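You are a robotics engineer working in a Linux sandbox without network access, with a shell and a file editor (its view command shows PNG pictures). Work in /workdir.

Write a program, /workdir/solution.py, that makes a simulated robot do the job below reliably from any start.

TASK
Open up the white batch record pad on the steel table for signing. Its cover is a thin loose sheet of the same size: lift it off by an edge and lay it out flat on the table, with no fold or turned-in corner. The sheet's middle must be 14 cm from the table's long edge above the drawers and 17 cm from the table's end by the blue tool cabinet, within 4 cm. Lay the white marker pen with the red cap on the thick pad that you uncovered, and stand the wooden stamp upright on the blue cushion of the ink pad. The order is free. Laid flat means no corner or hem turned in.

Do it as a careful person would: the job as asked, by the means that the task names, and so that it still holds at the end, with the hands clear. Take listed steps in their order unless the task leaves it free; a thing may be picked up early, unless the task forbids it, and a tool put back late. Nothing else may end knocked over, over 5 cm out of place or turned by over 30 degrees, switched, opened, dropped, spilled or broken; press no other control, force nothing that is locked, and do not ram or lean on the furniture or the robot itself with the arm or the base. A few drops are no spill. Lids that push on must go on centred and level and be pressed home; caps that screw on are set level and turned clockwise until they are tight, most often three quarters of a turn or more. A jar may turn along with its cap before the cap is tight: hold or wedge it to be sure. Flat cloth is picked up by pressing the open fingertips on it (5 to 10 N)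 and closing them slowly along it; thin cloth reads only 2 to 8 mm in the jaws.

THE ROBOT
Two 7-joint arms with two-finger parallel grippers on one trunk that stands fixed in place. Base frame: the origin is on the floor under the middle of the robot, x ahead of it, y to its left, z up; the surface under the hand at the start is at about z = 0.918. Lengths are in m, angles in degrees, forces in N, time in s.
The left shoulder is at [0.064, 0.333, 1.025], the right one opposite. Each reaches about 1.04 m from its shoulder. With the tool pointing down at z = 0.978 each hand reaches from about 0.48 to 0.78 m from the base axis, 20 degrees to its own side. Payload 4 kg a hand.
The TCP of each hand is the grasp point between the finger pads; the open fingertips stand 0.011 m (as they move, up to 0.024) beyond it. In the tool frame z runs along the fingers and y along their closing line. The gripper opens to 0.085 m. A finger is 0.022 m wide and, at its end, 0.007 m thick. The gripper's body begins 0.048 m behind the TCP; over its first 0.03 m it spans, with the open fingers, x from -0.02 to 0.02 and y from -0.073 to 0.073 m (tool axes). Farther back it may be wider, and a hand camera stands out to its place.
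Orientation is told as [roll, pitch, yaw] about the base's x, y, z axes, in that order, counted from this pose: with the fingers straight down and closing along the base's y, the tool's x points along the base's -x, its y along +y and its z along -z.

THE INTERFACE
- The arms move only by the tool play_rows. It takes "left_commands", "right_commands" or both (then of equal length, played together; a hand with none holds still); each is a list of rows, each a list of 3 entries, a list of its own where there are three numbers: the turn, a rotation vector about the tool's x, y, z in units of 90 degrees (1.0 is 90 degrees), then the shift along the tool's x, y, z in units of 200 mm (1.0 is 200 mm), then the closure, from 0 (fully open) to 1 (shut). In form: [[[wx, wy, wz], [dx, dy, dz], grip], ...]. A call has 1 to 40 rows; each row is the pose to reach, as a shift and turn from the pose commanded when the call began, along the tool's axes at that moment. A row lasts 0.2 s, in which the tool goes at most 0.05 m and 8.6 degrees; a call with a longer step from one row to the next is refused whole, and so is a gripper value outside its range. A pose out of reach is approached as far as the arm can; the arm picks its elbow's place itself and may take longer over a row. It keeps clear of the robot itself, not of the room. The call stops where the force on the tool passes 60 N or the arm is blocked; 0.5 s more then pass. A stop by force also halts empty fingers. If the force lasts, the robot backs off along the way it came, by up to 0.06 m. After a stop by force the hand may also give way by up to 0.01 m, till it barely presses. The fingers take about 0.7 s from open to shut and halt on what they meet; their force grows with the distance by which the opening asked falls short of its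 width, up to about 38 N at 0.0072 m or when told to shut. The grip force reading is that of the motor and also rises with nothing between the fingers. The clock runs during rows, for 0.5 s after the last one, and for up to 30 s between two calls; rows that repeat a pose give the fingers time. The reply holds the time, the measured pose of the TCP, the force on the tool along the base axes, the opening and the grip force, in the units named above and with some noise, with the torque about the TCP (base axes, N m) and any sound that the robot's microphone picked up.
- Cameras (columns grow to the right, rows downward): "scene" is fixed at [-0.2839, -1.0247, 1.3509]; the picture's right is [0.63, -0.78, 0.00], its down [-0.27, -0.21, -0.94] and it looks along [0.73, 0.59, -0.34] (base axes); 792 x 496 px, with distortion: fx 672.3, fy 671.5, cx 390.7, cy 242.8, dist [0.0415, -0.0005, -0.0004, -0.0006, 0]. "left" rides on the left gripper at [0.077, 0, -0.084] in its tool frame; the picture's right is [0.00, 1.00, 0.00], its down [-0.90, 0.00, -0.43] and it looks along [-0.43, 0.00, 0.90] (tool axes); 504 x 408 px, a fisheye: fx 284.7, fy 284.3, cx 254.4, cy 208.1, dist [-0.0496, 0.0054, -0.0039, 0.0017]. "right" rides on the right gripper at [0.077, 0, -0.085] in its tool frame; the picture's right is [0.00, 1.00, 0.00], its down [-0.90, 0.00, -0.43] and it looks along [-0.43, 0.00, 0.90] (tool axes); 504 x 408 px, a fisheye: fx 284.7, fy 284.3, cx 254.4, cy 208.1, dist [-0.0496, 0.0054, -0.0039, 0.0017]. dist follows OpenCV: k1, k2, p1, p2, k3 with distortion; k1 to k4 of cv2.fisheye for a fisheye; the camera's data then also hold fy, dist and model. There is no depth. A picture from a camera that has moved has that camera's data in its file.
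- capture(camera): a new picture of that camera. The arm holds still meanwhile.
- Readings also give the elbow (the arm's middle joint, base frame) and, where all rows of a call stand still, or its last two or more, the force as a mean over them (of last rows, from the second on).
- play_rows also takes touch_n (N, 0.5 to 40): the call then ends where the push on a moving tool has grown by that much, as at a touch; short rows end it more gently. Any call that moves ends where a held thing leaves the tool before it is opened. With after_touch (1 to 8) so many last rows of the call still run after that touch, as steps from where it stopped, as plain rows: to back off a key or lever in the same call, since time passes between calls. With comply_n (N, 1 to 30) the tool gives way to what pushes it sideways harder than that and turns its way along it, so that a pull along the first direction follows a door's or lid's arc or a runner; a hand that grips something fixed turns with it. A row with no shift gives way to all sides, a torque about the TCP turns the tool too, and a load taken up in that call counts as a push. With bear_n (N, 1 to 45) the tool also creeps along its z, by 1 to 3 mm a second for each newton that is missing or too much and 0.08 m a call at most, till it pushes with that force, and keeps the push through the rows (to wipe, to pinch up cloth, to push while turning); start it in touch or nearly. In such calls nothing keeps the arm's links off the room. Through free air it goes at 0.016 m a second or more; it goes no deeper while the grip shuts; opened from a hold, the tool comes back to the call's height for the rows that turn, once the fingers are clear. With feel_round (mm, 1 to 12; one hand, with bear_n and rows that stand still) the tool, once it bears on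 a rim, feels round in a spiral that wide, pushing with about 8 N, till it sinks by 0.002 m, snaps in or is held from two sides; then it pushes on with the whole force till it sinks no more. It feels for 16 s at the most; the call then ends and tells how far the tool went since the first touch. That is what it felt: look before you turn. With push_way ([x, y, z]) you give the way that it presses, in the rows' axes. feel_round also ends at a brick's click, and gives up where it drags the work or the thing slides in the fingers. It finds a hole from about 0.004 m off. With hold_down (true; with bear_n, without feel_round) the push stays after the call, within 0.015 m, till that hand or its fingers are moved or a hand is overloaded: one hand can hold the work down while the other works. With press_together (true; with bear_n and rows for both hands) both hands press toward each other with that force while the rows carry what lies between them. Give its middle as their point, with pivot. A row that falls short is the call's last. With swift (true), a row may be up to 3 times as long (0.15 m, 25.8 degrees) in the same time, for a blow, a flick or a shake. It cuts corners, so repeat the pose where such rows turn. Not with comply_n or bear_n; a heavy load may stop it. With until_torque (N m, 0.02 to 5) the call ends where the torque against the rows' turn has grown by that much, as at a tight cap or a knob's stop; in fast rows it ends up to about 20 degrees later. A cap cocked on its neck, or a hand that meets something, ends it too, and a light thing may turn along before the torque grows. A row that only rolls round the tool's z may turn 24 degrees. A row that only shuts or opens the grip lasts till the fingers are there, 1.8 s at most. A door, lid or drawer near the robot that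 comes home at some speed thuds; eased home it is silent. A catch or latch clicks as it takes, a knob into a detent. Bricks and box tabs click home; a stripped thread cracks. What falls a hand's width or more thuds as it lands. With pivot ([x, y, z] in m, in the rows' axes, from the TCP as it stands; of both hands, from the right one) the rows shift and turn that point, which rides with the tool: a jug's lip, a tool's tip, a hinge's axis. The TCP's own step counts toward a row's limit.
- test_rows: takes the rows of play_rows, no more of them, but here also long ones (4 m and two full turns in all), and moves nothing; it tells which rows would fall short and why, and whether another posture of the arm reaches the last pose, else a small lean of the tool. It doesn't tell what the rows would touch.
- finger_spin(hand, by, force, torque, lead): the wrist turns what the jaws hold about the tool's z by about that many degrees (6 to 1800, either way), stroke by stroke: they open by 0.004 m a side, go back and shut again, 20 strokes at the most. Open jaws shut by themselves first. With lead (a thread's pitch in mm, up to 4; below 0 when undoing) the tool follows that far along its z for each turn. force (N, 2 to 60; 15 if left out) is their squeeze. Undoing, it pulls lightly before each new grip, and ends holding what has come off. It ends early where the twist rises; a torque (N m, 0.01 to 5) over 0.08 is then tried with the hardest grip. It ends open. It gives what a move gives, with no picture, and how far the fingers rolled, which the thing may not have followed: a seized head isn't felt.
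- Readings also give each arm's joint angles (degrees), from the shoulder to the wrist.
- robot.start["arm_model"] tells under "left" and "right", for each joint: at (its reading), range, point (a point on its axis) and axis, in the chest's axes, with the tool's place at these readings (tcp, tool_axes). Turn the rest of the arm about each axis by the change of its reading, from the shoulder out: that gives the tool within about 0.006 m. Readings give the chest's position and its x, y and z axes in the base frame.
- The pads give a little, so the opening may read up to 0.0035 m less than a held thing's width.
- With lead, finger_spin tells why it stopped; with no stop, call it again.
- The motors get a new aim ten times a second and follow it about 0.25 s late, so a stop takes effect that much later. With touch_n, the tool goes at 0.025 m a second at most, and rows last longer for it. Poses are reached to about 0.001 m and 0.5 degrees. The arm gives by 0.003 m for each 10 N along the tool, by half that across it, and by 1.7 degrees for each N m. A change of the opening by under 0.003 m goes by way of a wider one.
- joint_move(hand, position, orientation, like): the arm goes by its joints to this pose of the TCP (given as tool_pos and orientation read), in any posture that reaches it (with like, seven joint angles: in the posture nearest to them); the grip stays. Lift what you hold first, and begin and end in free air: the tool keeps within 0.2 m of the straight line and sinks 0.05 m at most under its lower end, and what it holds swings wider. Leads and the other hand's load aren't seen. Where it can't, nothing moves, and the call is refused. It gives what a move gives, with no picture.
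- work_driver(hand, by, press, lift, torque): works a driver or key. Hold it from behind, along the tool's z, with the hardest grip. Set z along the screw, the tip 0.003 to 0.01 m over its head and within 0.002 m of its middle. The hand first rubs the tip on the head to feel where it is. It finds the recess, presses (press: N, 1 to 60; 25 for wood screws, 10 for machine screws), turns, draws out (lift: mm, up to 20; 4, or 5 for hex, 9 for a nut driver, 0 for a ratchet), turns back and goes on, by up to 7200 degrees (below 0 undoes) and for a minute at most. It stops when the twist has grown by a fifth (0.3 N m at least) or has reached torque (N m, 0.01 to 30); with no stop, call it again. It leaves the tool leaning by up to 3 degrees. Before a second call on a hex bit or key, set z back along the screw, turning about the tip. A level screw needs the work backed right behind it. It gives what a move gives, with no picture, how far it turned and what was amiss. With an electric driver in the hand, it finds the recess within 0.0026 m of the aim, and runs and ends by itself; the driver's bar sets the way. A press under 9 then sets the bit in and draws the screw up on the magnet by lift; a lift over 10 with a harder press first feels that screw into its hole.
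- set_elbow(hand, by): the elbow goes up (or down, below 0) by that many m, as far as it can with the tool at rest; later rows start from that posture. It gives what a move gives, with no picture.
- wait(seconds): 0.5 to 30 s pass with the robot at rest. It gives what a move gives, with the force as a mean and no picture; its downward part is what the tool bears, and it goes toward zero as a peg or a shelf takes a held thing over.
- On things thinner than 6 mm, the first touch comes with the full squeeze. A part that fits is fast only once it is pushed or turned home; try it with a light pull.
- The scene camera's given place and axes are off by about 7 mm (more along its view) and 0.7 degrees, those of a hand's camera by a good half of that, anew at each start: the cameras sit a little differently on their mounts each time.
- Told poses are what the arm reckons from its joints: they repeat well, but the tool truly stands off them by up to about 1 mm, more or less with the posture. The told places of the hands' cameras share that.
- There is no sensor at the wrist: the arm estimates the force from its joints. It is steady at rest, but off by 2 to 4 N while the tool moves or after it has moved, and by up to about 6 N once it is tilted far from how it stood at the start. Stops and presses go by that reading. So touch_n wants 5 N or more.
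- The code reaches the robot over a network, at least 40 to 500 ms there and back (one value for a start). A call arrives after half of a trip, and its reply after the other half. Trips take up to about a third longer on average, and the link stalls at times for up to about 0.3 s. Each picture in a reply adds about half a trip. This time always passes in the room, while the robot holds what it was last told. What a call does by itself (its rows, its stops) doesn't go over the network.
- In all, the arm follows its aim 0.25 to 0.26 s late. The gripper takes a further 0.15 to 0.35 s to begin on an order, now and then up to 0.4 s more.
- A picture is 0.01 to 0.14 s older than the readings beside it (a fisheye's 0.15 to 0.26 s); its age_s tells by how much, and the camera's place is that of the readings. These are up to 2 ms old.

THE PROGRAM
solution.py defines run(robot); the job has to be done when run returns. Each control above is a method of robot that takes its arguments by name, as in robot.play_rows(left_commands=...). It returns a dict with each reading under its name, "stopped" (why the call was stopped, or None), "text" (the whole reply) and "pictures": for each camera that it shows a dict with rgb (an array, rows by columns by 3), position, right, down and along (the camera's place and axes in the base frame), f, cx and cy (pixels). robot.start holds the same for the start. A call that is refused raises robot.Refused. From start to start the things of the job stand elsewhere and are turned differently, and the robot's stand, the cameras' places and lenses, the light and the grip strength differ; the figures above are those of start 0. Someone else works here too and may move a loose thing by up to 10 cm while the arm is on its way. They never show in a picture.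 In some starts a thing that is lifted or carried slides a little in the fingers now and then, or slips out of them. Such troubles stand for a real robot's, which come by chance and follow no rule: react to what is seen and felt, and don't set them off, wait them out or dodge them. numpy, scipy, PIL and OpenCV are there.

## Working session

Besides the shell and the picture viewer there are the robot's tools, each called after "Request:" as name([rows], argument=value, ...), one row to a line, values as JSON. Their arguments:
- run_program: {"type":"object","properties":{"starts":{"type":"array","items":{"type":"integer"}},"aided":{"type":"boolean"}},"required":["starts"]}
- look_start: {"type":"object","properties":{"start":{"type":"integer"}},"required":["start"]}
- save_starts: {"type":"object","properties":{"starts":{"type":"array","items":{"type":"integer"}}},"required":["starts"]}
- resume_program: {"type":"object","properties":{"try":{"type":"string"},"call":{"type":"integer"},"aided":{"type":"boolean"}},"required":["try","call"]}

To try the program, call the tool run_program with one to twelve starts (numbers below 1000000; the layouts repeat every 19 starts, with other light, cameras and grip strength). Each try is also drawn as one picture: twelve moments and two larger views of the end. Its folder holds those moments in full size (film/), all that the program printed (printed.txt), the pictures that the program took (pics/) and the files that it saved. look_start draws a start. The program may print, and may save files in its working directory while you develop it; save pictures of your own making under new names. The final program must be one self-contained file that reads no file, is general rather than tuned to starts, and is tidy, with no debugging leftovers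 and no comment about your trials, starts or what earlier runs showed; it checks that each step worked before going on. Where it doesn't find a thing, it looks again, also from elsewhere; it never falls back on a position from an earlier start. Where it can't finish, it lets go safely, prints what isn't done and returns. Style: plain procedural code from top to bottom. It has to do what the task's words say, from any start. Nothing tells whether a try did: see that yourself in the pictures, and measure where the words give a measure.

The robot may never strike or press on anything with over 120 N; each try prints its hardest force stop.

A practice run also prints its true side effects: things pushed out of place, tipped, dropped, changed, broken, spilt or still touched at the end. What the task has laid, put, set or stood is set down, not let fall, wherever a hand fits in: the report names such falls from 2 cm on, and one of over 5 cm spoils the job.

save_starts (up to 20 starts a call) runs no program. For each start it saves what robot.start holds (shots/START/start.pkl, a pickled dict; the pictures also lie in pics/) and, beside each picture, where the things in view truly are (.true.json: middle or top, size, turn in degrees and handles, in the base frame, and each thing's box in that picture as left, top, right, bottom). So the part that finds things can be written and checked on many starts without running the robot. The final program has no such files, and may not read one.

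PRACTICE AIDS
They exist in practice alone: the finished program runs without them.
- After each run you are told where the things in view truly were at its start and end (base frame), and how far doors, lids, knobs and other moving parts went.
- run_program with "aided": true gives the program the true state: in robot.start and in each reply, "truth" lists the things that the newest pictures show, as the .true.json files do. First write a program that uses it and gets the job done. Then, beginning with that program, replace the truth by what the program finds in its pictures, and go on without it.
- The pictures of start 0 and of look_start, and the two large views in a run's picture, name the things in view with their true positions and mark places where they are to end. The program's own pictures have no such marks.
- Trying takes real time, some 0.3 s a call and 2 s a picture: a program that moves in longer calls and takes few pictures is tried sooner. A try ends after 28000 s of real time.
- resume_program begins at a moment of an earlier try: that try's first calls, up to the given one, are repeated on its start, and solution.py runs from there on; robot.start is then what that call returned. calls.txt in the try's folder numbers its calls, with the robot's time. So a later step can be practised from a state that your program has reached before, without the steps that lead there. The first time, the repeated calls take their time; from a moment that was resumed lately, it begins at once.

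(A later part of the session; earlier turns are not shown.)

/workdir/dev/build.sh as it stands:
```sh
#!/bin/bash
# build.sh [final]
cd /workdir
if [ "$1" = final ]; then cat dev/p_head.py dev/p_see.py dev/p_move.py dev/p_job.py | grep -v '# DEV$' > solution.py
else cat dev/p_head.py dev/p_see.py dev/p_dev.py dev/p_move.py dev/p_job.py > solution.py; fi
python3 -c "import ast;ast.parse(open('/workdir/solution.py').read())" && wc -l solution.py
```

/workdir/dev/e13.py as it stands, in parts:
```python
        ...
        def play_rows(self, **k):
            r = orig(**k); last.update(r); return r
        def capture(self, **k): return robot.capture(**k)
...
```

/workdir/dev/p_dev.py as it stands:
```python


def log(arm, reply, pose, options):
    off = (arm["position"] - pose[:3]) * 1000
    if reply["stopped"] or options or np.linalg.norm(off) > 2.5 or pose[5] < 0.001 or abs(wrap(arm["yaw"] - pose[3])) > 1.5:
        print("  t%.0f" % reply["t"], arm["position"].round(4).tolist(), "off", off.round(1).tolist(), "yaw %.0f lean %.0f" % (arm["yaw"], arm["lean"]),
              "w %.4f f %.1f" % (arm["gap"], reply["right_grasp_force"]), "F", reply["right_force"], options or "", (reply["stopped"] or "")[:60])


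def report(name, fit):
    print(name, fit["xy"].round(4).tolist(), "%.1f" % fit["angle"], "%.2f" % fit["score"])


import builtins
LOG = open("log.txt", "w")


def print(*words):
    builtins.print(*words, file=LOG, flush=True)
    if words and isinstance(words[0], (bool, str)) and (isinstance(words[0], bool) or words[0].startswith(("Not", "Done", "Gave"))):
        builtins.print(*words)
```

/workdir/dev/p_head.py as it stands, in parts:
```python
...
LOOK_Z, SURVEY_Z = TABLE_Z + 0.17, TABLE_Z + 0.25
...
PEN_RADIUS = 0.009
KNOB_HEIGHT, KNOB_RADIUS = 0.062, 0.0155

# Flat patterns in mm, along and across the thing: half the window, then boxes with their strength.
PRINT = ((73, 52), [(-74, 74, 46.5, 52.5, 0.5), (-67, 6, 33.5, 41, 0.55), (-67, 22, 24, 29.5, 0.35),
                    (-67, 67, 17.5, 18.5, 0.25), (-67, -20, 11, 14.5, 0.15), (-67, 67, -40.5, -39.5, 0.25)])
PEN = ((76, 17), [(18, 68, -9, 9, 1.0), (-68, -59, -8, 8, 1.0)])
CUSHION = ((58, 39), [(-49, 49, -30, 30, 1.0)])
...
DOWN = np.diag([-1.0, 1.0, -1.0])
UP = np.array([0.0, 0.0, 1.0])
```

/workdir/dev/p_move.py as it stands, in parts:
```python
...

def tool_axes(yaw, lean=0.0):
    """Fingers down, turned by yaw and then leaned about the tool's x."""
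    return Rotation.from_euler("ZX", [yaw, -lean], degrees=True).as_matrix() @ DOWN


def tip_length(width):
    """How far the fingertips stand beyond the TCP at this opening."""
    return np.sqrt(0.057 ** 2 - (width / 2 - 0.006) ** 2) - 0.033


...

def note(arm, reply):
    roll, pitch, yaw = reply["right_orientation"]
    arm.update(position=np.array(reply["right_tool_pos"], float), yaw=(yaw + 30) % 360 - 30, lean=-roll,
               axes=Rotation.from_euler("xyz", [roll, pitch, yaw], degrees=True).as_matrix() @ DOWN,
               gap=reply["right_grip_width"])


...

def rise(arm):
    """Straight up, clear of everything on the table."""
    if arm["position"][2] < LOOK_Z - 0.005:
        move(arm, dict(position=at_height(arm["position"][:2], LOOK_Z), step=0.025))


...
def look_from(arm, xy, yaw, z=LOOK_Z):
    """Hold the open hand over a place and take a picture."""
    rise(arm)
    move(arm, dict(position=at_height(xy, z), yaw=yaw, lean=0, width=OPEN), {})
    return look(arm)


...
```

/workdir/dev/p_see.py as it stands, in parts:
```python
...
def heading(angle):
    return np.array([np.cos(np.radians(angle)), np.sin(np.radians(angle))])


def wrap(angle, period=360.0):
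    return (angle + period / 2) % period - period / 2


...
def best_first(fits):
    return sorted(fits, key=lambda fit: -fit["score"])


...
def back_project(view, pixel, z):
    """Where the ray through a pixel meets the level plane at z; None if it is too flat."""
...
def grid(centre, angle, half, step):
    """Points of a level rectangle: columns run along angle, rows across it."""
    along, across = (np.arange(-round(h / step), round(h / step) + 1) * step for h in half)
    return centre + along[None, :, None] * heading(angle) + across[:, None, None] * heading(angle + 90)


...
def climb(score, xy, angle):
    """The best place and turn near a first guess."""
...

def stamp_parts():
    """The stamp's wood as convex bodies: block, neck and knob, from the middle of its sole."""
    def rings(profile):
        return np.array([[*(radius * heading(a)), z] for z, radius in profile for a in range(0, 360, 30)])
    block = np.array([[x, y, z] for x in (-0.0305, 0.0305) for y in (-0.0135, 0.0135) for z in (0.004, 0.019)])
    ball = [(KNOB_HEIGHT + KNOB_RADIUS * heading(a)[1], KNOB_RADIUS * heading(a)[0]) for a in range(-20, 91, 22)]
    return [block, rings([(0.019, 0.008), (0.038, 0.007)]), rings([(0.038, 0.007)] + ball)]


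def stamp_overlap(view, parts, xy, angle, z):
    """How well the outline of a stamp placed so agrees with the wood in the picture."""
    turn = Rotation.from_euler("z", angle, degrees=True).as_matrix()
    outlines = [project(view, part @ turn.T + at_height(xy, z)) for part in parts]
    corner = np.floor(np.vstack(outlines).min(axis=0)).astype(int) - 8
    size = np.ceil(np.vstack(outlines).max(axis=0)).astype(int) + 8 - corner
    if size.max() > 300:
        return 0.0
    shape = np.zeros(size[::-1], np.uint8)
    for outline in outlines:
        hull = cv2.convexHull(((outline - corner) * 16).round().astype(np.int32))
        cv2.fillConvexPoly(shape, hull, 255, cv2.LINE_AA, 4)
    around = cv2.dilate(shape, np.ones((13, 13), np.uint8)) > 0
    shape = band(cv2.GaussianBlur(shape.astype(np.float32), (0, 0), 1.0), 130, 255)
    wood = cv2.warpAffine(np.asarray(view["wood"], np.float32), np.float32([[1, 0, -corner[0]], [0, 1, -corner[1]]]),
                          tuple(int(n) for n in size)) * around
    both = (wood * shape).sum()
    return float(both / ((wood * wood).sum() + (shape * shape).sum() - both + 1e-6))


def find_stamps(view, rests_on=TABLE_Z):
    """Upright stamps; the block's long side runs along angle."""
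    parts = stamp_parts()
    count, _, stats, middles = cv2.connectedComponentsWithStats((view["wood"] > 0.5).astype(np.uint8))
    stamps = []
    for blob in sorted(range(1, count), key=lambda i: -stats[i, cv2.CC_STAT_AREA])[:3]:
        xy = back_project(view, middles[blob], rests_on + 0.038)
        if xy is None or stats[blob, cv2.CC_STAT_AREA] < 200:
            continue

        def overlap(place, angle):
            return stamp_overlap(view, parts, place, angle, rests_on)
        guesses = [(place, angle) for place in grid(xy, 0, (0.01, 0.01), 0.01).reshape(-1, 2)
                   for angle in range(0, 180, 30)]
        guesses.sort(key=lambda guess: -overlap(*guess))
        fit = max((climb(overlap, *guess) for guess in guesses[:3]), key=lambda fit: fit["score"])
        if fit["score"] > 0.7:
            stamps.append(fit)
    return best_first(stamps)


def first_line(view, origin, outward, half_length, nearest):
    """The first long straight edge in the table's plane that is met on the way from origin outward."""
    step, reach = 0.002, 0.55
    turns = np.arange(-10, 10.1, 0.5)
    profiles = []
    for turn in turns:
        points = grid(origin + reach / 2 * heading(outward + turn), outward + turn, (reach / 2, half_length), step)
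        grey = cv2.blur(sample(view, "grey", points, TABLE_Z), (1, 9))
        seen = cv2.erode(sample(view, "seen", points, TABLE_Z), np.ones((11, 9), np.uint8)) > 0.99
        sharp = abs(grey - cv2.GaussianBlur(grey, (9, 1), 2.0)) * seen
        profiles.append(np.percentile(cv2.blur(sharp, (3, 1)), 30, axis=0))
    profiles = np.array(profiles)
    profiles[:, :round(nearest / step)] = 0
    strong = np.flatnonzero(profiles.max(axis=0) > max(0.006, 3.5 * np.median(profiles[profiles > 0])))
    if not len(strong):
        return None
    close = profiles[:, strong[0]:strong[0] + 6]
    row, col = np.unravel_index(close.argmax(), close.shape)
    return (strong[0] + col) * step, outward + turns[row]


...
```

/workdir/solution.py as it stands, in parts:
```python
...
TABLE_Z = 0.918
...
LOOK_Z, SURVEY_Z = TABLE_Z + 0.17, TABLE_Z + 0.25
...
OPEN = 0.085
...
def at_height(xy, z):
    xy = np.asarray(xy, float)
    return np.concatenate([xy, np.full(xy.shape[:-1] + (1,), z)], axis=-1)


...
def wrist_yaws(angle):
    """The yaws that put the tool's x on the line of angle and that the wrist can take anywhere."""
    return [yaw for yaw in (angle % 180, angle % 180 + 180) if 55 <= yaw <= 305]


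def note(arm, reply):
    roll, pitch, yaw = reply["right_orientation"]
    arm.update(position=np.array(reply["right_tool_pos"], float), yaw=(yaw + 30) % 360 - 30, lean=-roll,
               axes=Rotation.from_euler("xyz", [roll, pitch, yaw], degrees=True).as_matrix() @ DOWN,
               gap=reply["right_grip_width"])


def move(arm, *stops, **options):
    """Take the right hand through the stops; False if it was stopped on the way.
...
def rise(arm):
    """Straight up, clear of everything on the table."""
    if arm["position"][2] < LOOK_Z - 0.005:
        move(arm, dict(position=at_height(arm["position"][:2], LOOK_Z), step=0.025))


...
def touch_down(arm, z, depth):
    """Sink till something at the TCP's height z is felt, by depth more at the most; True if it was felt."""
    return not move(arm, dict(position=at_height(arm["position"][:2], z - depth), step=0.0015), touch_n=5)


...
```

```bash
cd /workdir/runs; f(){ sed -E "s/off \[[^]]*\] //; s/np.float64//g; s/stopped in row [0-9]+ \(right hand\)://" $1/log.txt | cut -c1-150; }; f 026_start12 | sed -n '5,7p;20,80p'; echo =====14; f 026_start14 | sed -n '20,70p'; echo =====18;  f 026_start18 | sed -n '20,70p'
```

```text
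ink pad [0.3457, -0.0359] 82.9 0.95
stamp [0.3471, -0.3291] 33.2 0.98
marker [0.4323, -0.3566] -86.0 0.96
  t106 [0.3002, -0.6067, 0.9462] yaw 89 lean 43 w 0.0197 f 0.2 F [-4.8, 3.4, 3.4] {'touch_n': 15} 
  t108 [0.3018, -0.6069, 0.9486] yaw 89 lean 48 w 0.0197 f 0.2 F [-4.9, 3.1, 3.1] {'touch_n': 15} 
  t109 [0.3019, -0.607, 0.9487] yaw 89 lean 48 w 0.0011 f 27.6 F [-4.7, 2.8, 3.7]  
  t111 [0.3053, -0.607, 0.974] yaw 89 lean 48 w 0.0011 f 27.8 F [-2.5, 4.3, 1.9]  
  t117 [0.3399, -0.7968, 1.0461] yaw 89 lean 55 w 0.0011 f 27.8 F [-3.1, 2.4, 2.7]  
  t122 [0.3068, -0.7965, 0.9522] yaw 89 lean 55 w 0.0011 f 28.2 F [-4.0, 1.6, 6.1] {'touch_n': 10} 
cover [0.377, -0.797] -91.7 0.90
cushion [0.3432, -0.036] 82.5 0.97
stamp [0.3468, -0.33] 34.6 0.97
stamp [0.3462, -0.3297] 33.6 0.97
grasp {'position': array([ 0.34617351, -0.32966147,  0.98      ]), 'yaw': (213.58401038751595), 'score': (-0.0045799480624202716)}
  t149 [0.3459, -0.329, 0.9795] yaw 214 lean -0 w 0.0551 f 0.1 F [-0.8, -0.5, 2.0] {'touch_n': 6} 
  t151 [0.3467, -0.329, 0.98] yaw 214 lean -0 w 0.0313 f 27.6 F [-1.7, -0.1, 1.7]  
carry [[0.347, -0.329, 1.01, 213.5], [0.345, -0.182, 1.01, 237.978], [0.343, -0.035, 1.01, 262.457]] -9.0
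  t152 [0.3457, -0.3297, 1.0102] yaw 214 lean -0 w 0.0259 f 27.5 F [-1.4, 1.4, 1.6]  
  t157 [0.3441, -0.0349, 1.0099] yaw 262 lean 0 w 0.0259 f 27.7 F [-0.2, -0.9, 4.3]  
cushion [0.3301, 0.05] 91.4 0.98
  t163 [0.3467, -0.329, 1.01] yaw 214 lean 0 w 0.0259 f 28.1 F [-1.0, 3.0, 2.2]  
  t165 [0.3464, -0.3289, 1.01] yaw 213 lean -0 w 0.0259 f 27.8 F [-0.5, 0.9, 1.1] {'touch_n': 5}  the force on the tool changed
  t166 [0.347, -0.3291, 1.01] yaw 213 lean -0 w 0.0259 f 27.6 F [-0.1, 0.9, -0.1] {'touch_n': 5}  the force on the tool changed
cushion [0.3308, 0.0486] 91.3 0.97
stamp [0.3469, -0.3287] 41.3 0.97
stamp [0.3469, -0.3286] 41.6 0.97
grasp {'position': array([ 0.34686762, -0.32861365,  0.98      ]), 'yaw': (221.5677061972648), 'score': (-0.0008385309863240309)}
  t190 [0.3474, -0.329, 0.98] yaw 221 lean 0 w 0.0548 f 0.0 F [-0.2, 2.9, 2.5] {'touch_n': 6} 
  t191 [0.3474, -0.3289, 0.9802] yaw 221 lean 0 w 0.0313 f 27.6 F [-0.1, 2.6, 2.4]  
carry [[0.347, -0.329, 1.01, 221.4], [0.339, -0.14, 1.01, 246.439], [0.331, 0.05, 1.01, 271.477]] -9.0
  t193 [0.3473, -0.329, 1.0108] yaw 221 lean -0 w 0.0313 f 27.6 F [0.1, 1.1, 1.7]  
  t196 [0.3431, -0.2327, 1.0096] yaw 234 lean 0 w 0.0000 f 21.2 F [-1.6, 0.7, 1.7]   the held thing left the tool;
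  t197 [0.3431, -0.2336, 1.0889] yaw 234 lean 0 w 0.0000 f 21.3 F [-0.7, 0.8, 0.8]  
cushion [0.3305, 0.0498] 91.6 0.97
stamp [0.3343, -0.2724] 60.5 0.97
cushion [0.3302, 0.0496] 91.5 0.97
stamp [0.3351, -0.2732] 59.4 0.98
stamp [0.335, -0.2728] 60.8 0.97
grasp {'position': array([ 0.33497236, -0.27278541,  0.98      ]), 'yaw': (60.82004051909024), 'score': (-0.008100202595451194)}
  t224 [0.3353, -0.2729, 0.9798] yaw 61 lean -0 w 0.0551 f 0.1 F [0.6, 0.6, 1.3] {'touch_n': 6} 
  t225 [0.3354, -0.2729, 0.9803] yaw 61 lean 0 w 0.0313 f 28.0 F [0.8, 0.4, 1.1]  
carry [[0.335, -0.273, 1.01, 60.9], [0.333, -0.112, 1.01, 76.181], [0.33, 0.05, 1.01, 91.462]] -9.0
  t227 [0.3352, -0.273, 1.01] yaw 61 lean -0 w 0.0313 f 27.5 F [-0.1, 1.6, -0.8]  
  t232 [0.33, 0.0499, 1.0106] yaw 91 lean 0 w 0.0313 f 27.7 F [0.0, 0.3, 2.8]  
cushion [0.33, 0.0494] 91.3 0.98
  t237 [0.3305, 0.05, 0.9945] yaw 91 lean -0 w 0.0313 f 27.9 F [-0.9, 1.5, 3.3] {'touch_n': 5}  the force on the tool change
cushion [0.3303, 0.0493] 91.4 0.97
stamp [0.3303, 0.049] 90.6 0.95
  t249 [0.3745, -0.5793, 1.0847] yaw 90 lean 0 w 0.0853 f 0.1 F [-0.6, 1.3, 3.8]  
pad [0.3719, -0.5792] 89.5 0.92
marker [0.4314, -0.3568] -85.8 0.95
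marker [0.432, -0.3568] -86.0 0.92
grasp {'position': array([ 0.43198195, -0.35681561,  0.944     ]), 'yaw': (94.01054623220807), 'score': (-0.0009472688389596584)}
  t260 [0.4317, -0.3569, 0.9442] yaw 94 lean -0 w 0.0335 f 0.1 F [-0.9, 1.6, 1.7] {'touch_n': 6} 
  t262 [0.4317, -0.3567, 0.9442] yaw 94 lean 0 w 0.0167 f 27.2 F [-1.5, 0.7, 1.3]  
carry [[0.432, -0.357, 0.974, 94.2], [0.402, -0.468, 0.974, 91.855], [0.372, -0.579, 0.974, 89.51]] -9.0
  t263 [0.4314, -0.3571, 0.9744] yaw 94 lean -0 w 0.0167 f 27.9 F [-1.3, 1.6, 0.0]  
  t268 [0.3712, -0.5789, 0.9738] yaw 89 lean 0 w 0.0167 f 27.8 F [-2.3, 0.7, 3.2]  
pad [0.3716, -0.5792] 89.9 0.88
  t273 [0.3714, -0.5786, 0.9514] yaw 89 lean 0 w 0.0165 f 28.3 F [-1.4, 2.4, 4.9] {'touch_n': 5}  the force on the tool change
pad [0.372, -0.5798] 89.5 0.88
marker [0.3725, -0.5791] -91.2 0.95
cover [0.3777, -0.7975] -91.2 0.90
cushion [0.3302, 0.0497] 91.5 0.96
=====14
  t98 [0.396, -0.6087, 0.9458] yaw 90 lean 43 w 0.0196 f 0.1 F [-1.8, -0.2, 0.9] {'touch_n': 15} 
  t100 [0.3985, -0.6083, 0.9487] yaw 90 lean 48 w 0.0196 f 0.0 F [-0.6, 0.4, -1.1] {'touch_n': 15} 
  t101 [0.3986, -0.6084, 0.9479] yaw 90 lean 48 w 0.0000 f 22.3 F [-0.6, -0.6, -0.3]  
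  t103 [0.402, -0.6087, 0.9736] yaw 90 lean 48 w 0.0000 f 21.9 F [0.9, -0.6, -1.7]  
cover [0.4649, -0.6075] -90.6 0.90
overhang 0.004342889891646305
  t112 [0.4657, -0.6074, 0.9583] yaw 90 lean -0 w 0.0000 f 18.7 F [-1.7, 0.8, -1.5]  
  t115 [0.4654, -0.6073, 0.9497] yaw 90 lean -0 w 0.0000 f 17.7 F [-1.0, 0.4, -0.3] {'touch_n': 5}  the force on the tool change
  t117 [0.4653, -0.6073, 0.9555] yaw 90 lean -0 w 0.0000 f 17.7 F [1.0, -0.1, -2.5]  
  t119 [0.4653, -0.607, 0.9498] yaw 90 lean -0 w 0.0000 f 18.0 F [-0.1, 0.2, 0.6] {'touch_n': 5}  the force on the tool changed
  t122 [0.4558, -0.6083, 0.9495] yaw 90 lean 0 w 0.0000 f 17.7 F [3.5, -0.4, 1.7] {'bear_n': 3} 
  t123 [0.4551, -0.6079, 0.9683] yaw 90 lean -0 w 0.0000 f 17.7 F [0.9, 0.5, 0.2]  
  t125 [0.4548, -0.607, 1.0878] yaw 90 lean -0 w 0.0000 f 17.9 F [-0.3, -0.4, -1.5]  
cover [0.4542, -0.6085] -90.8 0.90
overhang 0.014743511425998975
  t137 [0.3869, -0.6081, 0.9458] yaw 90 lean 43 w 0.0196 f 0.0 F [1.9, 0.6, 0.5] {'touch_n': 5}  the force on the tool change
  t139 [0.3974, -0.6082, 0.9459] yaw 90 lean 43 w 0.0196 f 0.0 F [-2.1, -0.5, 2.4] {'touch_n': 15} 
  t140 [0.3997, -0.6086, 0.9477] yaw 89 lean 48 w 0.0200 f 0.0 F [0.0, -0.6, -1.2] {'touch_n': 15} 
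  t142 [0.3999, -0.6081, 0.9482] yaw 89 lean 48 w 0.0012 f 26.3 F [0.5, -2.5, -1.1]  
  t144 [0.4031, -0.6083, 0.9731] yaw 89 lean 48 w 0.0012 f 26.6 F [-0.4, -0.7, -1.1]  
  t150 [0.4398, -0.7943, 1.0464] yaw 89 lean 55 w 0.0012 f 26.6 F [0.4, 0.2, -0.7]  
  t154 [0.4052, -0.794, 0.9519] yaw 89 lean 55 w 0.0012 f 26.9 F [0.5, -0.7, -0.9] {'touch_n': 10} 
cover [0.471, -0.7959] -92.5 0.91
cushion [0.4366, -0.2699] 43.3 0.96
stamp [0.4768, -0.4566] 137.9 0.97
stamp [0.4772, -0.4564] 136.9 0.96
grasp {'position': array([ 0.47719372, -0.45635386,  0.98      ]), 'yaw': (136.8961275742032), 'score': (-0.0035193621289839427)}
  t177 [0.4773, -0.4568, 0.98] yaw 137 lean -0 w 0.0552 f 0.0 F [0.2, 0.9, 0.3] {'touch_n': 6} 
  t179 [0.4773, -0.4567, 0.9802] yaw 137 lean 0 w 0.0312 f 27.1 F [-0.6, -0.8, 0.5]  
carry [[0.477, -0.457, 1.01, 137.3], [0.457, -0.363, 1.01, 180.282], [0.437, -0.27, 1.01, 223.265]] -9.0
  t180 [0.4771, -0.4569, 1.0102] yaw 137 lean -0 w 0.0312 f 27.2 F [0.4, -0.7, -2.3]  
  t184 [0.4377, -0.2691, 1.0099] yaw 223 lean -0 w 0.0312 f 26.9 F [2.5, -0.1, -2.1]  
cushion [0.4374, -0.2696] 43.8 0.98
  t188 [0.4378, -0.2696, 0.9943] yaw 223 lean -0 w 0.0312 f 27.2 F [2.1, 0.6, 0.5] {'touch_n': 5}  the force on the tool change
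cushion [0.437, -0.2697] 43.4 0.96
stamp [0.4388, -0.2689] 43.6 0.96
pad [0.4704, -0.5793] 89.7 0.92
marker [0.6283, -0.2485] -6.7 0.94
marker [0.6287, -0.2482] -6.5 0.92
grasp {'position': array([ 0.62865335, -0.24817833,  0.944     ]), 'yaw': (173.4627290848243), 'score': (-0.0023136454241215174)}
  t210 [0.6293, -0.2482, 0.9434] yaw 174 lean -0 w 0.0344 f 0.1 F [-1.0, 0.8, -0.2] {'touch_n': 6} 
  t211 [0.6293, -0.2482, 0.9435] yaw 174 lean -0 w 0.0164 f 26.7 F [-1.2, 0.7, -0.5]  
carry [[0.629, -0.248, 0.974, 173.5], [0.483, -0.382, 0.974, 131.594], [0.47, -0.58, 0.974, 89.689]] -10.0
  t212 [0.6296, -0.2481, 0.974] yaw 174 lean -0 w 0.0164 f 26.7 F [2.1, -0.2, 0.1]  
  t219 [0.4709, -0.5805, 0.9727] yaw 90 lean 0 w 0.0164 f 27.2 F [0.3, 0.0, -0.7]  
pad [0.47, -0.5793] 90.1 0.88
  t224 [0.4711, -0.5802, 0.9509] yaw 90 lean 0 w 0.0164 f 27.1 F [-0.2, 0.0, -0.1] {'touch_n': 5}  the force on the tool change
pad [0.4704, -0.5797] 89.6 0.87
marker [0.4712, -0.5779] -90.1 0.94
cover [0.471, -0.7959] -92.6 0.91
  t238 [0.4341, -0.2697, 1.0873] yaw 224 lean 0 w 0.0853 f 0.1 F [1.0, -0.1, -0.4]  
=====18
  t107 [0.2979, -0.6112, 0.9464] yaw 90 lean 43 w 0.0196 f 0.0 F [1.5, -3.2, -0.8] {'touch_n': 15} 
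  t108 [0.3, -0.6106, 0.9496] yaw 90 lean 48 w 0.0196 f 0.1 F [1.6, -4.4, -1.2] {'touch_n': 15} 
  t110 [0.3001, -0.6104, 0.9495] yaw 90 lean 48 w 0.0011 f 35.1 F [1.9, -4.5, -1.6]  
  t112 [0.3032, -0.6106, 0.9744] yaw 90 lean 48 w 0.0011 f 34.7 F [0.6, -2.4, -0.5]  
  t118 [0.3375, -0.7988, 1.0458] yaw 90 lean 55 w 0.0011 f 34.2 F [3.0, -1.4, -1.0]  
  t123 [0.3029, -0.7971, 0.951] yaw 90 lean 55 w 0.0011 f 34.3 F [3.1, -2.3, -0.4] {'touch_n': 10} 
cover [0.3695, -0.796] -90.0 0.92
cushion [0.3208, -0.2686] -21.9 0.97
stamp [0.5986, -0.3247] 33.0 0.98
stamp [0.598, -0.325] 33.1 0.97
grasp {'position': array([ 0.59799835, -0.3250454 ,  0.98      ]), 'yaw': (213.10681857846964), 'score': (-0.0005340928923482125)}
  t147 [0.5982, -0.3251, 0.9793] yaw 213 lean 0 w 0.0552 f 0.1 F [-0.4, -1.1, 1.4] {'touch_n': 6} 
  t148 [0.5986, -0.3251, 0.9799] yaw 213 lean 0 w 0.0312 f 34.4 F [-0.6, -0.6, 2.7]  
carry [[0.599, -0.325, 1.01, 213.0], [0.46, -0.297, 1.01, 185.573], [0.321, -0.269, 1.01, 158.146]] -9.0
  t150 [0.5985, -0.3253, 1.0099] yaw 213 lean 0 w 0.0312 f 34.7 F [0.1, -1.2, 0.1]  
  t153 [0.4721, -0.3001, 1.0088] yaw 188 lean -0 w 0.0000 f 26.9 F [1.0, 0.7, 1.6]   the held thing left the tool
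  t155 [0.4724, -0.3004, 1.088] yaw 188 lean 0 w 0.0000 f 27.1 F [0.2, -1.8, 2.5]  
cushion [0.321, -0.2687] -21.9 0.97
stamp [0.536, -0.3068] -178.0 0.96
cushion [0.3209, -0.2686] -21.9 0.98
stamp [0.5353, -0.3077] 3.2 0.97
stamp [0.5356, -0.3074] 2.6 0.96
grasp {'position': array([ 0.53556055, -0.30744473,  0.98      ]), 'yaw': (182.63906087548537), 'score': (-0.000804695622573206)}
  t174 [0.5355, -0.3075, 0.9794] yaw 183 lean -0 w 0.0548 f 0.1 F [0.8, -1.4, 1.5] {'touch_n': 6} 
  t176 [0.536, -0.3076, 0.9802] yaw 183 lean -0 w 0.0312 f 35.0 F [-0.2, -0.8, 3.3]  
carry [[0.536, -0.308, 1.01, 182.8], [0.429, -0.288, 1.01, 170.443], [0.321, -0.269, 1.01, 158.085]] -9.0
  t178 [0.5356, -0.3078, 1.0102] yaw 183 lean -0 w 0.0312 f 34.1 F [1.7, -1.7, 0.5]  
  t182 [0.3213, -0.2693, 1.0104] yaw 158 lean -0 w 0.0312 f 34.8 F [0.4, -1.6, 0.9]  
cushion [0.3212, -0.2689] -21.7 0.99
  t186 [0.3216, -0.2691, 0.9941] yaw 158 lean -0 w 0.0312 f 34.6 F [0.7, -0.6, 1.7] {'touch_n': 5}  the force on the tool change
cushion [0.321, -0.2688] -21.7 0.98
stamp [0.3217, -0.2699] -21.7 0.94
pad [0.3696, -0.5805] 90.0 0.92
marker [0.2732, -0.417] -127.3 0.94
marker [0.2734, -0.4167] -127.0 0.92
grasp {'position': array([ 0.27337618, -0.41669071,  0.944     ]), 'yaw': (232.95683114824163), 'score': (-0.0017841557412080532)}
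  t210 [0.2737, -0.417, 0.9436] yaw 233 lean -0 w 0.0337 f 0.1 F [0.7, 1.2, 1.6] {'touch_n': 6} 
  t211 [0.2737, -0.417, 0.9438] yaw 233 lean -0 w 0.0165 f 34.8 F [0.2, 1.0, 2.1]  
carry [[0.274, -0.417, 0.974, 232.9], [0.322, -0.499, 0.974, 251.441], [0.37, -0.581, 0.974, 269.983]] -9.0
  t213 [0.2729, -0.4172, 0.9739] yaw 233 lean 0 w 0.0165 f 34.6 F [1.2, -0.9, 2.4]  
  t217 [0.3698, -0.5802, 0.9735] yaw 270 lean 0 w 0.0165 f 34.7 F [-0.3, -0.5, 2.1]  
pad [0.3692, -0.5811] 90.1 0.91
  t222 [0.3702, -0.5811, 0.9524] yaw 270 lean 0 w 0.0165 f 34.8 F [0.6, 1.1, 1.5] {'touch_n': 5}  the force on the tool change
pad [0.3695, -0.5807] 89.9 0.85
marker [0.369, -0.576] -89.8 0.95
cover [0.3691, -0.7963] -90.3 0.91
cushion [0.321, -0.2687] -21.8 0.97
stamp [0.3214, -0.2699] 158.5 0.94
pad [0.3694, -0.5809] 89.9 0.86
marker [0.369, -0.576] -89.9 0.94
Done: the cover lies flat in its place
```

View /workdir/runs/026_start12/film.png

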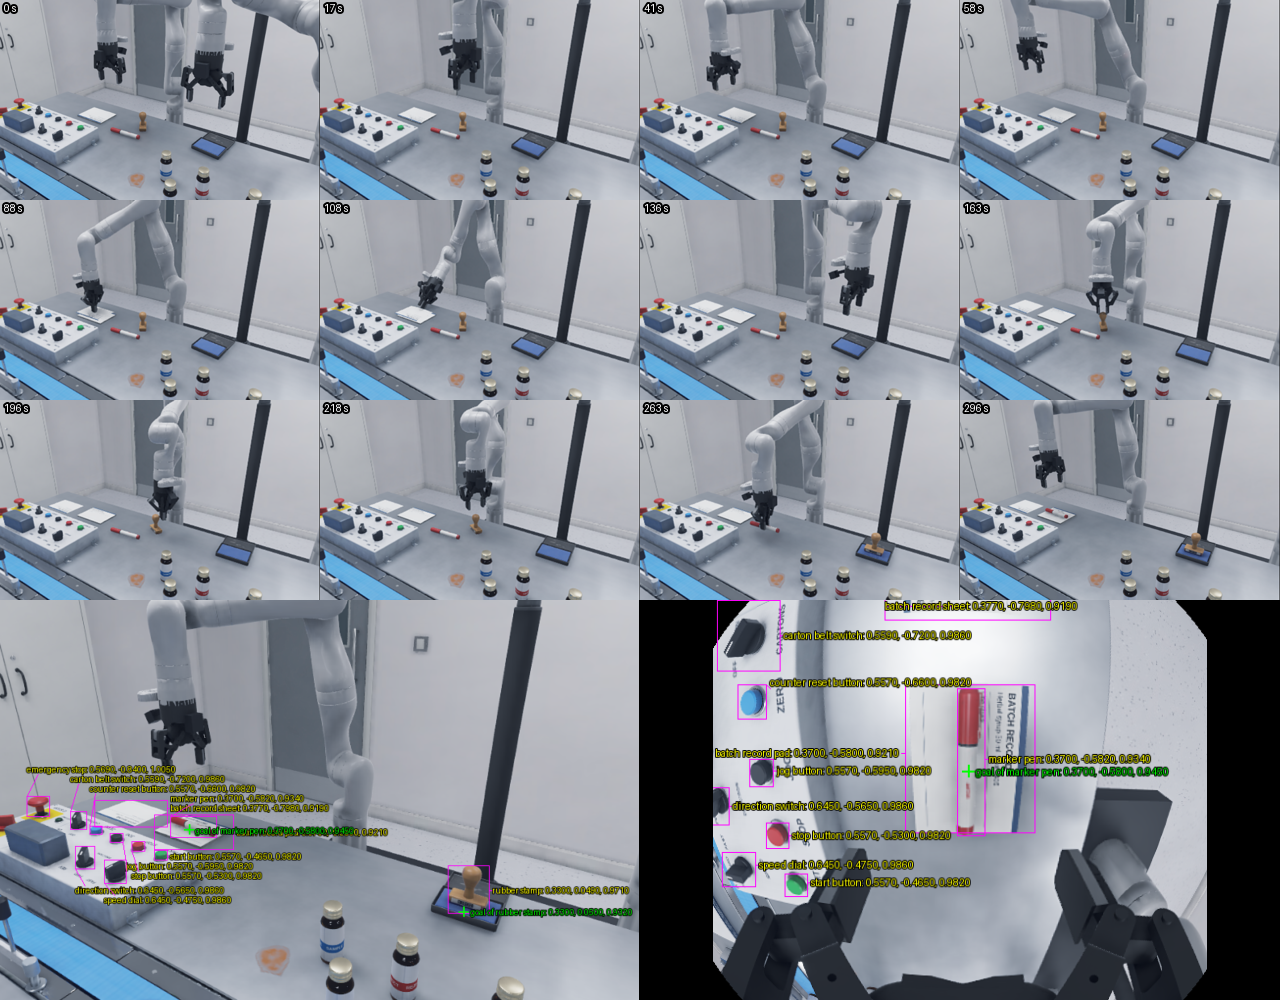

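```bash
cd /workdir
grep -E " (14[7-9]|15[0-3])\.[0-9] s" runs/026_start18/calls.txt; echo; grep -E " (149|15[0-3]|19[0-3])\.[0-9] s" runs/026_start12/calls.txt
cat > dev/e15.py <<'EOF'

def run(robot):
    print = builtins.print
    arm = dict(robot=robot, width=OPEN, camera_shift=np.zeros(3))
    note(arm, robot.start)
    def truth(name="rubber stamp"):
        r = robot.capture(camera="right")
        t = [t for t in r["truth"] if t["name"] == name]
        return t[0] if t else None
    A, B = np.array([0.58, -0.30]), np.array([0.43, -0.42])
    rise(arm)
    for i in range(N):
        t = truth()
        if t is None or t["tilt"] > 5:
            print("end", t); return
        xy = np.array(t["centre"][:2]); yaw = min(wrist_yaws(t["yaw"]), key=lambda y: abs(y - 180))
        move(arm, dict(position=at_height(xy, LOOK_Z), yaw=yaw, width=0.055), dict(position=at_height(xy, TABLE_Z + HOLD), step=0.015), {})
        move(arm, dict(width=0), {})
        g0 = arm["gap"]
        to = A if np.linalg.norm(xy - A) > np.linalg.norm(xy - B) else B
        ok1 = move(arm, dict(position=at_height(xy, TABLE_Z + HOLD + LIFT), step=0.015), {}); g1 = arm["gap"]
        ok2 = ok1 and move(arm, dict(position=at_height(to, TABLE_Z + HOLD + LIFT), yaw=150 + 20 * (i % 4), step=0.015), {}); g2 = arm["gap"]
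        t = truth()
        print(i, ok1, ok2, g0, g1, g2, t and ((np.array(t["centre"]) - arm["position"]) * 1000).round(0), t and t["tilt"])
        if arm["gap"] > 0.003:
            touch_down(arm, TABLE_Z + HOLD, 0.005)
            move(arm, dict(width=0.055))
        rise(arm)
        move(arm, dict(width=OPEN))
EOF
dev/build.sh; (echo "N,HOLD,LIFT=12,0.068,0.04"; cat dev/e15.py) >> solution.py
```

```text
74 148.5 s play_rows
75 150.2 s play_rows
76 153.2 s play_rows

74 150.6 s play_rows
75 152.3 s play_rows
94 191.3 s play_rows
95 193.1 s play_rows
820 solution.py
```

Request:
resume_program(try="026_start18", call=71, aided=true)

```text
start 18: the program ran to its end; ended at 157 s after 10 calls; force stops 0; side effects: stamp tipped; picture: runs/027_start18/film.png
truly, at the start (base frame, m): batch record sheet middle [0.37, -0.58, 0.925], its own corners [[0.318, -0.506, 0.925], [0.318, -0.654, 0.925], [0.423, -0.654, 0.925], [0.423, -0.506, 0.925]], 100% lying open; steel table top [0.47, -0.07, 0.918], turned 0.0 degrees; marker pen middle [0.275, -0.414, 0.927], turned -127.0 degrees; batch record pad middle [0.37, -0.58, 0.921], turned 90.0 degrees; rubber stamp middle [0.6, -0.324, 0.957], turned -147.0 degrees; ink pad top [0.321, -0.268, 0.932], turned -22.0 degrees; gold cap middle [0.571, 0.03, 1.007], turned -75.0 degrees; gold cap middle [0.56, -0.09, 1.007], turned -103.0 degrees; reject bottle middle [0.571, 0.03, 0.964], turned -75.0 degrees; start button middle [0.557, -0.465, 0.982], slid to -0.0 (shut 0.0, open 0.004); sample bottle middle [0.56, -0.09, 0.964], turned -103.0 degrees; gold cap middle [0.659, -0.021, 1.007], turned -75.0 degrees; gold cap middle [0.58, 0.159, 1.007], turned -99.0 degrees; ink pad middle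 [0.335, -0.234, 0.926], turned -22.0 degrees; stop button middle [0.557, -0.53, 0.982], slid to -0.0 (shut 0.0, open 0.004); gold cap middle [0.671, 0.109, 1.007], turned -108.0 degrees
truly, at the end (base frame, m): batch record sheet middle [0.37, -0.796, 0.919], its own corners [[0.318, -0.722, 0.919], [0.318, -0.87, 0.922], [0.423, -0.87, 0.918], [0.423, -0.722, 0.918]], 100% lying open; steel table top [0.47, -0.07, 0.918], turned 0.0 degrees; marker pen middle [0.275, -0.414, 0.927], turned -127.0 degrees; batch record pad middle [0.37, -0.58, 0.921], turned 90.0 degrees; rubber stamp middle [0.587, -0.38, 0.934], turned -149.0 degrees; ink pad top [0.321, -0.268, 0.932], turned -22.0 degrees; start button middle [0.557, -0.465, 0.982], slid to -0.0 (shut 0.0, open 0.004); stop button middle [0.557, -0.53, 0.982], slid to -0.0 (shut 0.0, open 0.004); speed dial middle [0.645, -0.475, 0.986], turned to 45.0 degrees (shut 0.0, open 90.0); jog button middle [0.557, -0.595, 0.982], slid to -0.0 (shut 0.0, open 0.004); direction switch middle [0.645, -0.565, 0.986], turned to 0.0 degrees (shut 0.0, open 90.0); ink pad middle [0.335, -0.234, 0.926], turned -22.0 degrees; gold cap middle [0.562, 0.271, 1.007], turned -114.0 degrees; gold cap middle [0.56, -0.09, 1.007], turned -103.0 degrees; counter reset button middle [0.557, -0.66, 0.982], slid to -0.0 (shut 0.0, open 0.004); gold cap middle [0.546, 0.421, 1.011], turned -89.0 degrees
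truly, parts that move: start button slides from 0 (shut) to 4 (open) mm: -0 at the start, -0 to -0 on the way, -0 at the end; stop button slides from 0 (shut) to 4 (open) mm: -0 at the start, -0 to -0 on the way, -0 at the end; jog button slides from 0 (shut) to 4 (open) mm: -0 at the start, -0 to -0 on the way, -0 at the end; speed dial turns from 0 (shut) to 90 (open) degrees: 45 at the start, 45 to 45 on the way, 45 at the end; direction switch turns from 0 (shut) to 90 (open) degrees: 0 at the start, 0 to 0 on the way, 0 at the end; counter reset button slides from 0 (shut) to 4 (open) mm: -0 at the start, -0 to -0 on the way, -0 at the end; carton belt switch turns from 0 (shut) to 90 (open) degrees: 0 at the start, 0 to 0 on the way, 0 at the end; emergency stop slides from 0 (shut) to 8 (open) mm: 0 at the start, 0 to 0 on the way, 0 at the end
0 True False 0.0312 0.0312 0.0 [ 86.   0. -92.] 89
end {'name': 'rubber stamp', 'centre': [0.587, -0.38, 0.934], 'size': [0.062, 0.032, 0.078], 'yaw': -149.0, 'tilt': 89, 'foot_top_z': [0.917, 0.95], 'handles': [[0.598, -0.399, 0.934]]}
```

```bash
cd /workdir
python3 - <<'EOF'
p='dev/p_see.py'; s=open(p).read()
a=s.index('def stamp_parts'); b=s.index('def stamp_overlap')
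s=s[:a]+'''def stamp_parts(pose):
    """The stamp's wood as convex bodies (block, neck, knob) resting in this pose, from the spot under its knob."""
    def rings(profile):
        return np.array([[*(radius * heading(a)), z] for z, radius in profile for a in range(0, 360, 30)])
    block = np.array([[x, y, z] for x in (-0.0305, 0.0305) for y in (-0.0135, 0.0135) for z in (0.004, 0.019)])
    ball = [(KNOB_HEIGHT + KNOB_RADIUS * heading(a)[1], KNOB_RADIUS * heading(a)[0]) for a in range(-20, 91, 22)]
    spin, tilt, knob_height = pose
    turn = Rotation.from_euler("zy", [spin, -tilt], degrees=True)
    return [turn.apply(part - KNOB_HEIGHT * UP) + knob_height * UP
            for part in (block, rings([(0.019, 0.008), (0.038, 0.007)]), rings([(0.038, 0.007)] + ball))]


'''+s[b:]
a=s.index('def find_stamps'); b=s.index('def first_line')
s=s[:a]+'''def fit_stamp(view, pixel, pose, rests_on):
    """The best place and turn for a stamp in this pose whose wood shows round this pixel."""
    parts = stamp_parts(pose)
    middle = np.mean([parts[0].mean(axis=0), parts[2].mean(axis=0)], axis=0)
    xy = back_project(view, pixel, rests_on + middle[2])
    if xy is None:
        return dict(score=0.0)

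    def overlap(place, angle):
        return stamp_overlap(view, parts, place, angle, rests_on)
    guesses = [(place - middle[0] * heading(angle), angle) for place in grid(xy, 0, (0.01, 0.01), 0.01).reshape(-1, 2)
               for angle in range(0, 180 if pose == UPRIGHT else 360, 30)]
    guesses.sort(key=lambda guess: -overlap(*guess))
    return dict(best_first(climb(overlap, *guess) for guess in guesses[:3])[0], fallen=pose != UPRIGHT)


def find_stamps(view, rests_on=TABLE_Z):
    """Stamps, placed by their knob. An upright block runs along angle; a fallen one lies toward it."""
    count, _, stats, middles = cv2.connectedComponentsWithStats((view["wood"] > 0.5).astype(np.uint8))
    stamps = []
    for blob in sorted(range(1, count), key=lambda i: -stats[i, cv2.CC_STAT_AREA])[:3]:
        if stats[blob, cv2.CC_STAT_AREA] > 200:
            fits = [fit_stamp(view, middles[blob], UPRIGHT, rests_on)]
            if 0.3 < fits[0]["score"] < 0.9:
                fits += [fit_stamp(view, middles[blob], pose, rests_on) for pose in FALLEN]
            stamps.append(best_first(fits)[0])
    return best_first(stamp for stamp in stamps if stamp["score"] > 0.7)


'''+s[b:]
open(p,'w').write(s)

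p='dev/p_head.py'; s=open(p).read()
s=s.replace('''KNOB_HEIGHT, KNOB_RADIUS = 0.062, 0.0155
''','''KNOB_HEIGHT, KNOB_RADIUS = 0.062, 0.0155

# How the stamp can rest: its spin about its own axis, the tilt of that axis and the height of its knob.
UPRIGHT = (0, 0, KNOB_HEIGHT)
FALLEN = ((90, 90, KNOB_RADIUS), (0, 110, KNOB_RADIUS))
''')
open(p,'w').write(s)

p='dev/p_move.py'; s=open(p).read()
a=s.index('def tool_axes'); b=s.index('def tip_length')
s=s[:a]+'''def tool_axes(yaw, lean=0.0, pitch=0.0):
    """Fingers down, turned by yaw, then pitched about their closing line or leaned across it."""
    return Rotation.from_euler("ZYX", [yaw, pitch, -lean], degrees=True).as_matrix() @ DOWN


'''+s[b:]
a=s.index('def note'); b=s.index('def rise')
s=s[:a]+'''def bearing(xy):
    """The direction of a place from the right shoulder."""
    return np.degrees(np.arctan2(xy[1] + 0.333, xy[0] - 0.064))


def note(arm, reply, yaw_asked):
    roll, pitch, yaw = reply["right_orientation"]
    arm.update(position=np.array(reply["right_tool_pos"], float), yaw=yaw_asked + wrap(yaw - yaw_asked), lean=-roll,
               pitch=pitch, axes=tool_axes(yaw, -roll, pitch), gap=reply["right_grip_width"])


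def move(arm, *stops, **options):
    """Take the right hand through the stops; False if it was stopped on the way.

    A stop names what changes of position, yaw, lean, pitch and width, and may set the step of
    a row or the least number of rows. An empty stop is a short rest.
    """
    names = ("yaw", "lean", "pitch", "width")
    now, poses = np.array([*arm["position"], *(arm[name] for name in names)]), []
    for stop in stops:
        then = np.array([*stop.get("position", now[:3]), *(stop.get(name, old) for name, old in zip(names, now[3:]))])
        count = max(stop.get("rows", 1), np.linalg.norm(then[:3] - now[:3]) / stop.get("step", 0.035),
                    abs(then[3:6] - now[3:6]).sum() / 7.5)
        poses += list(np.linspace(now, then, int(np.ceil(count)) + 1)[1:])
        now = then
    for first in range(0, len(poses), 40):
        rows = []
        for *position, yaw, lean, pitch, width in poses[first:first + 40]:
            turn = Rotation.from_matrix(arm["axes"].T @ tool_axes(yaw, lean, pitch)).as_rotvec(degrees=True) / 90
            shift = (position - arm["position"]) @ arm["axes"] / 0.2
            rows.append([turn.tolist(), shift.tolist(), float(np.clip(1 - width / OPEN, 0, 1))])
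        reply = arm["robot"].play_rows(right_commands=rows, **options)
        note(arm, reply, yaw)
        arm["width"] = width
        log(arm, reply, poses[first:first + 40][-1], options)  # DEV
        if reply["stopped"]:
            return False
    return True


def take_posture(arm, xy, z):
    """Go by the joints to a posture with the elbow up and out, from which every later pose is in reach."""
    like = [float(angle) for angle in (bearing(xy) - 10, 14, -5, 100, 0, 70, -90 - bearing(xy))]
    position = at_height(xy, z).tolist()
    note(arm, arm["robot"].joint_move(hand="right", position=position, orientation=[0, 0, 90], like=like), 90)


'''+s[b:]
s=s.replace('yaw=yaw, lean=0, width=OPEN), {})','yaw=yaw, lean=0, pitch=0, width=OPEN), {})')
open(p,'w').write(s)

p='dev/p_dev.py'; s=open(p).read()
s=s.replace('pose[5] < 0.001','pose[6] < 0.001').replace('"yaw %.0f lean %.0f" % (arm["yaw"], arm["lean"])','"yaw %.0f lean %.0f p %.0f" % (arm["yaw"], arm["lean"], arm["pitch"])')
s=s.replace('"%.2f" % fit["score"])','"%.2f" % fit["score"], "FALLEN" if fit.get("fallen") else "")')
open(p,'w').write(s)
p='dev/p_job.py'; s=open(p).read()
s=s.replace('note(arm, robot.start)','note(arm, robot.start, 0)')
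open(p,'w').write(s)
EOF
cat > dev/e16.py <<'EOF'

def run(robot):
    print = builtins.print
    arm = dict(robot=robot, width=0, camera_shift=np.zeros(3))
    note(arm, robot.start, 150)
    for xy, yaw, z in (((0.5, -0.39), 150, LOOK_Z), ((0.59, -0.39), 120, LOOK_Z), ((0.59, -0.39), 120, TABLE_Z + 0.1), ((0.59, -0.39), 270, SURVEY_Z)):
        print(find_stamps(look_from(arm, xy, yaw, z)))
    for xy in ((0.32, -0.38), (0.32, -0.27), (0.33, -0.04), (0.33, 0.05), (0.42, -0.2), (0.51, -0.21), (0.48, -0.1), (0.55, -0.3)):
        move(arm, dict(position=at_height(xy, TABLE_Z + 0.13), yaw=265), {})
        for yaw in (250, 265, 280):
            rows = []
            for p, z in [(0, 0.1), (20, 0.1), (40, 0.1), (60, 0.1), (78, 0.1), (78, 0.075)]:
                turn = Rotation.from_matrix(arm["axes"].T @ tool_axes(yaw, 0, p)).as_rotvec(degrees=True) / 90
                rows.append([turn.tolist(), ((at_height(xy, TABLE_Z + z) - arm["position"]) @ arm["axes"] / 0.2).tolist(), 0.0])
            print(xy, yaw, robot.test_rows(right_commands=rows)["text"][:230].replace("\n", " "))
EOF
dev/build.sh; cat dev/e16.py >> solution.py; tail -2 runs/027_start18/calls.txt
```

```text
838 solution.py
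80 156.1 s play_rows
81 156.4 s capture
```

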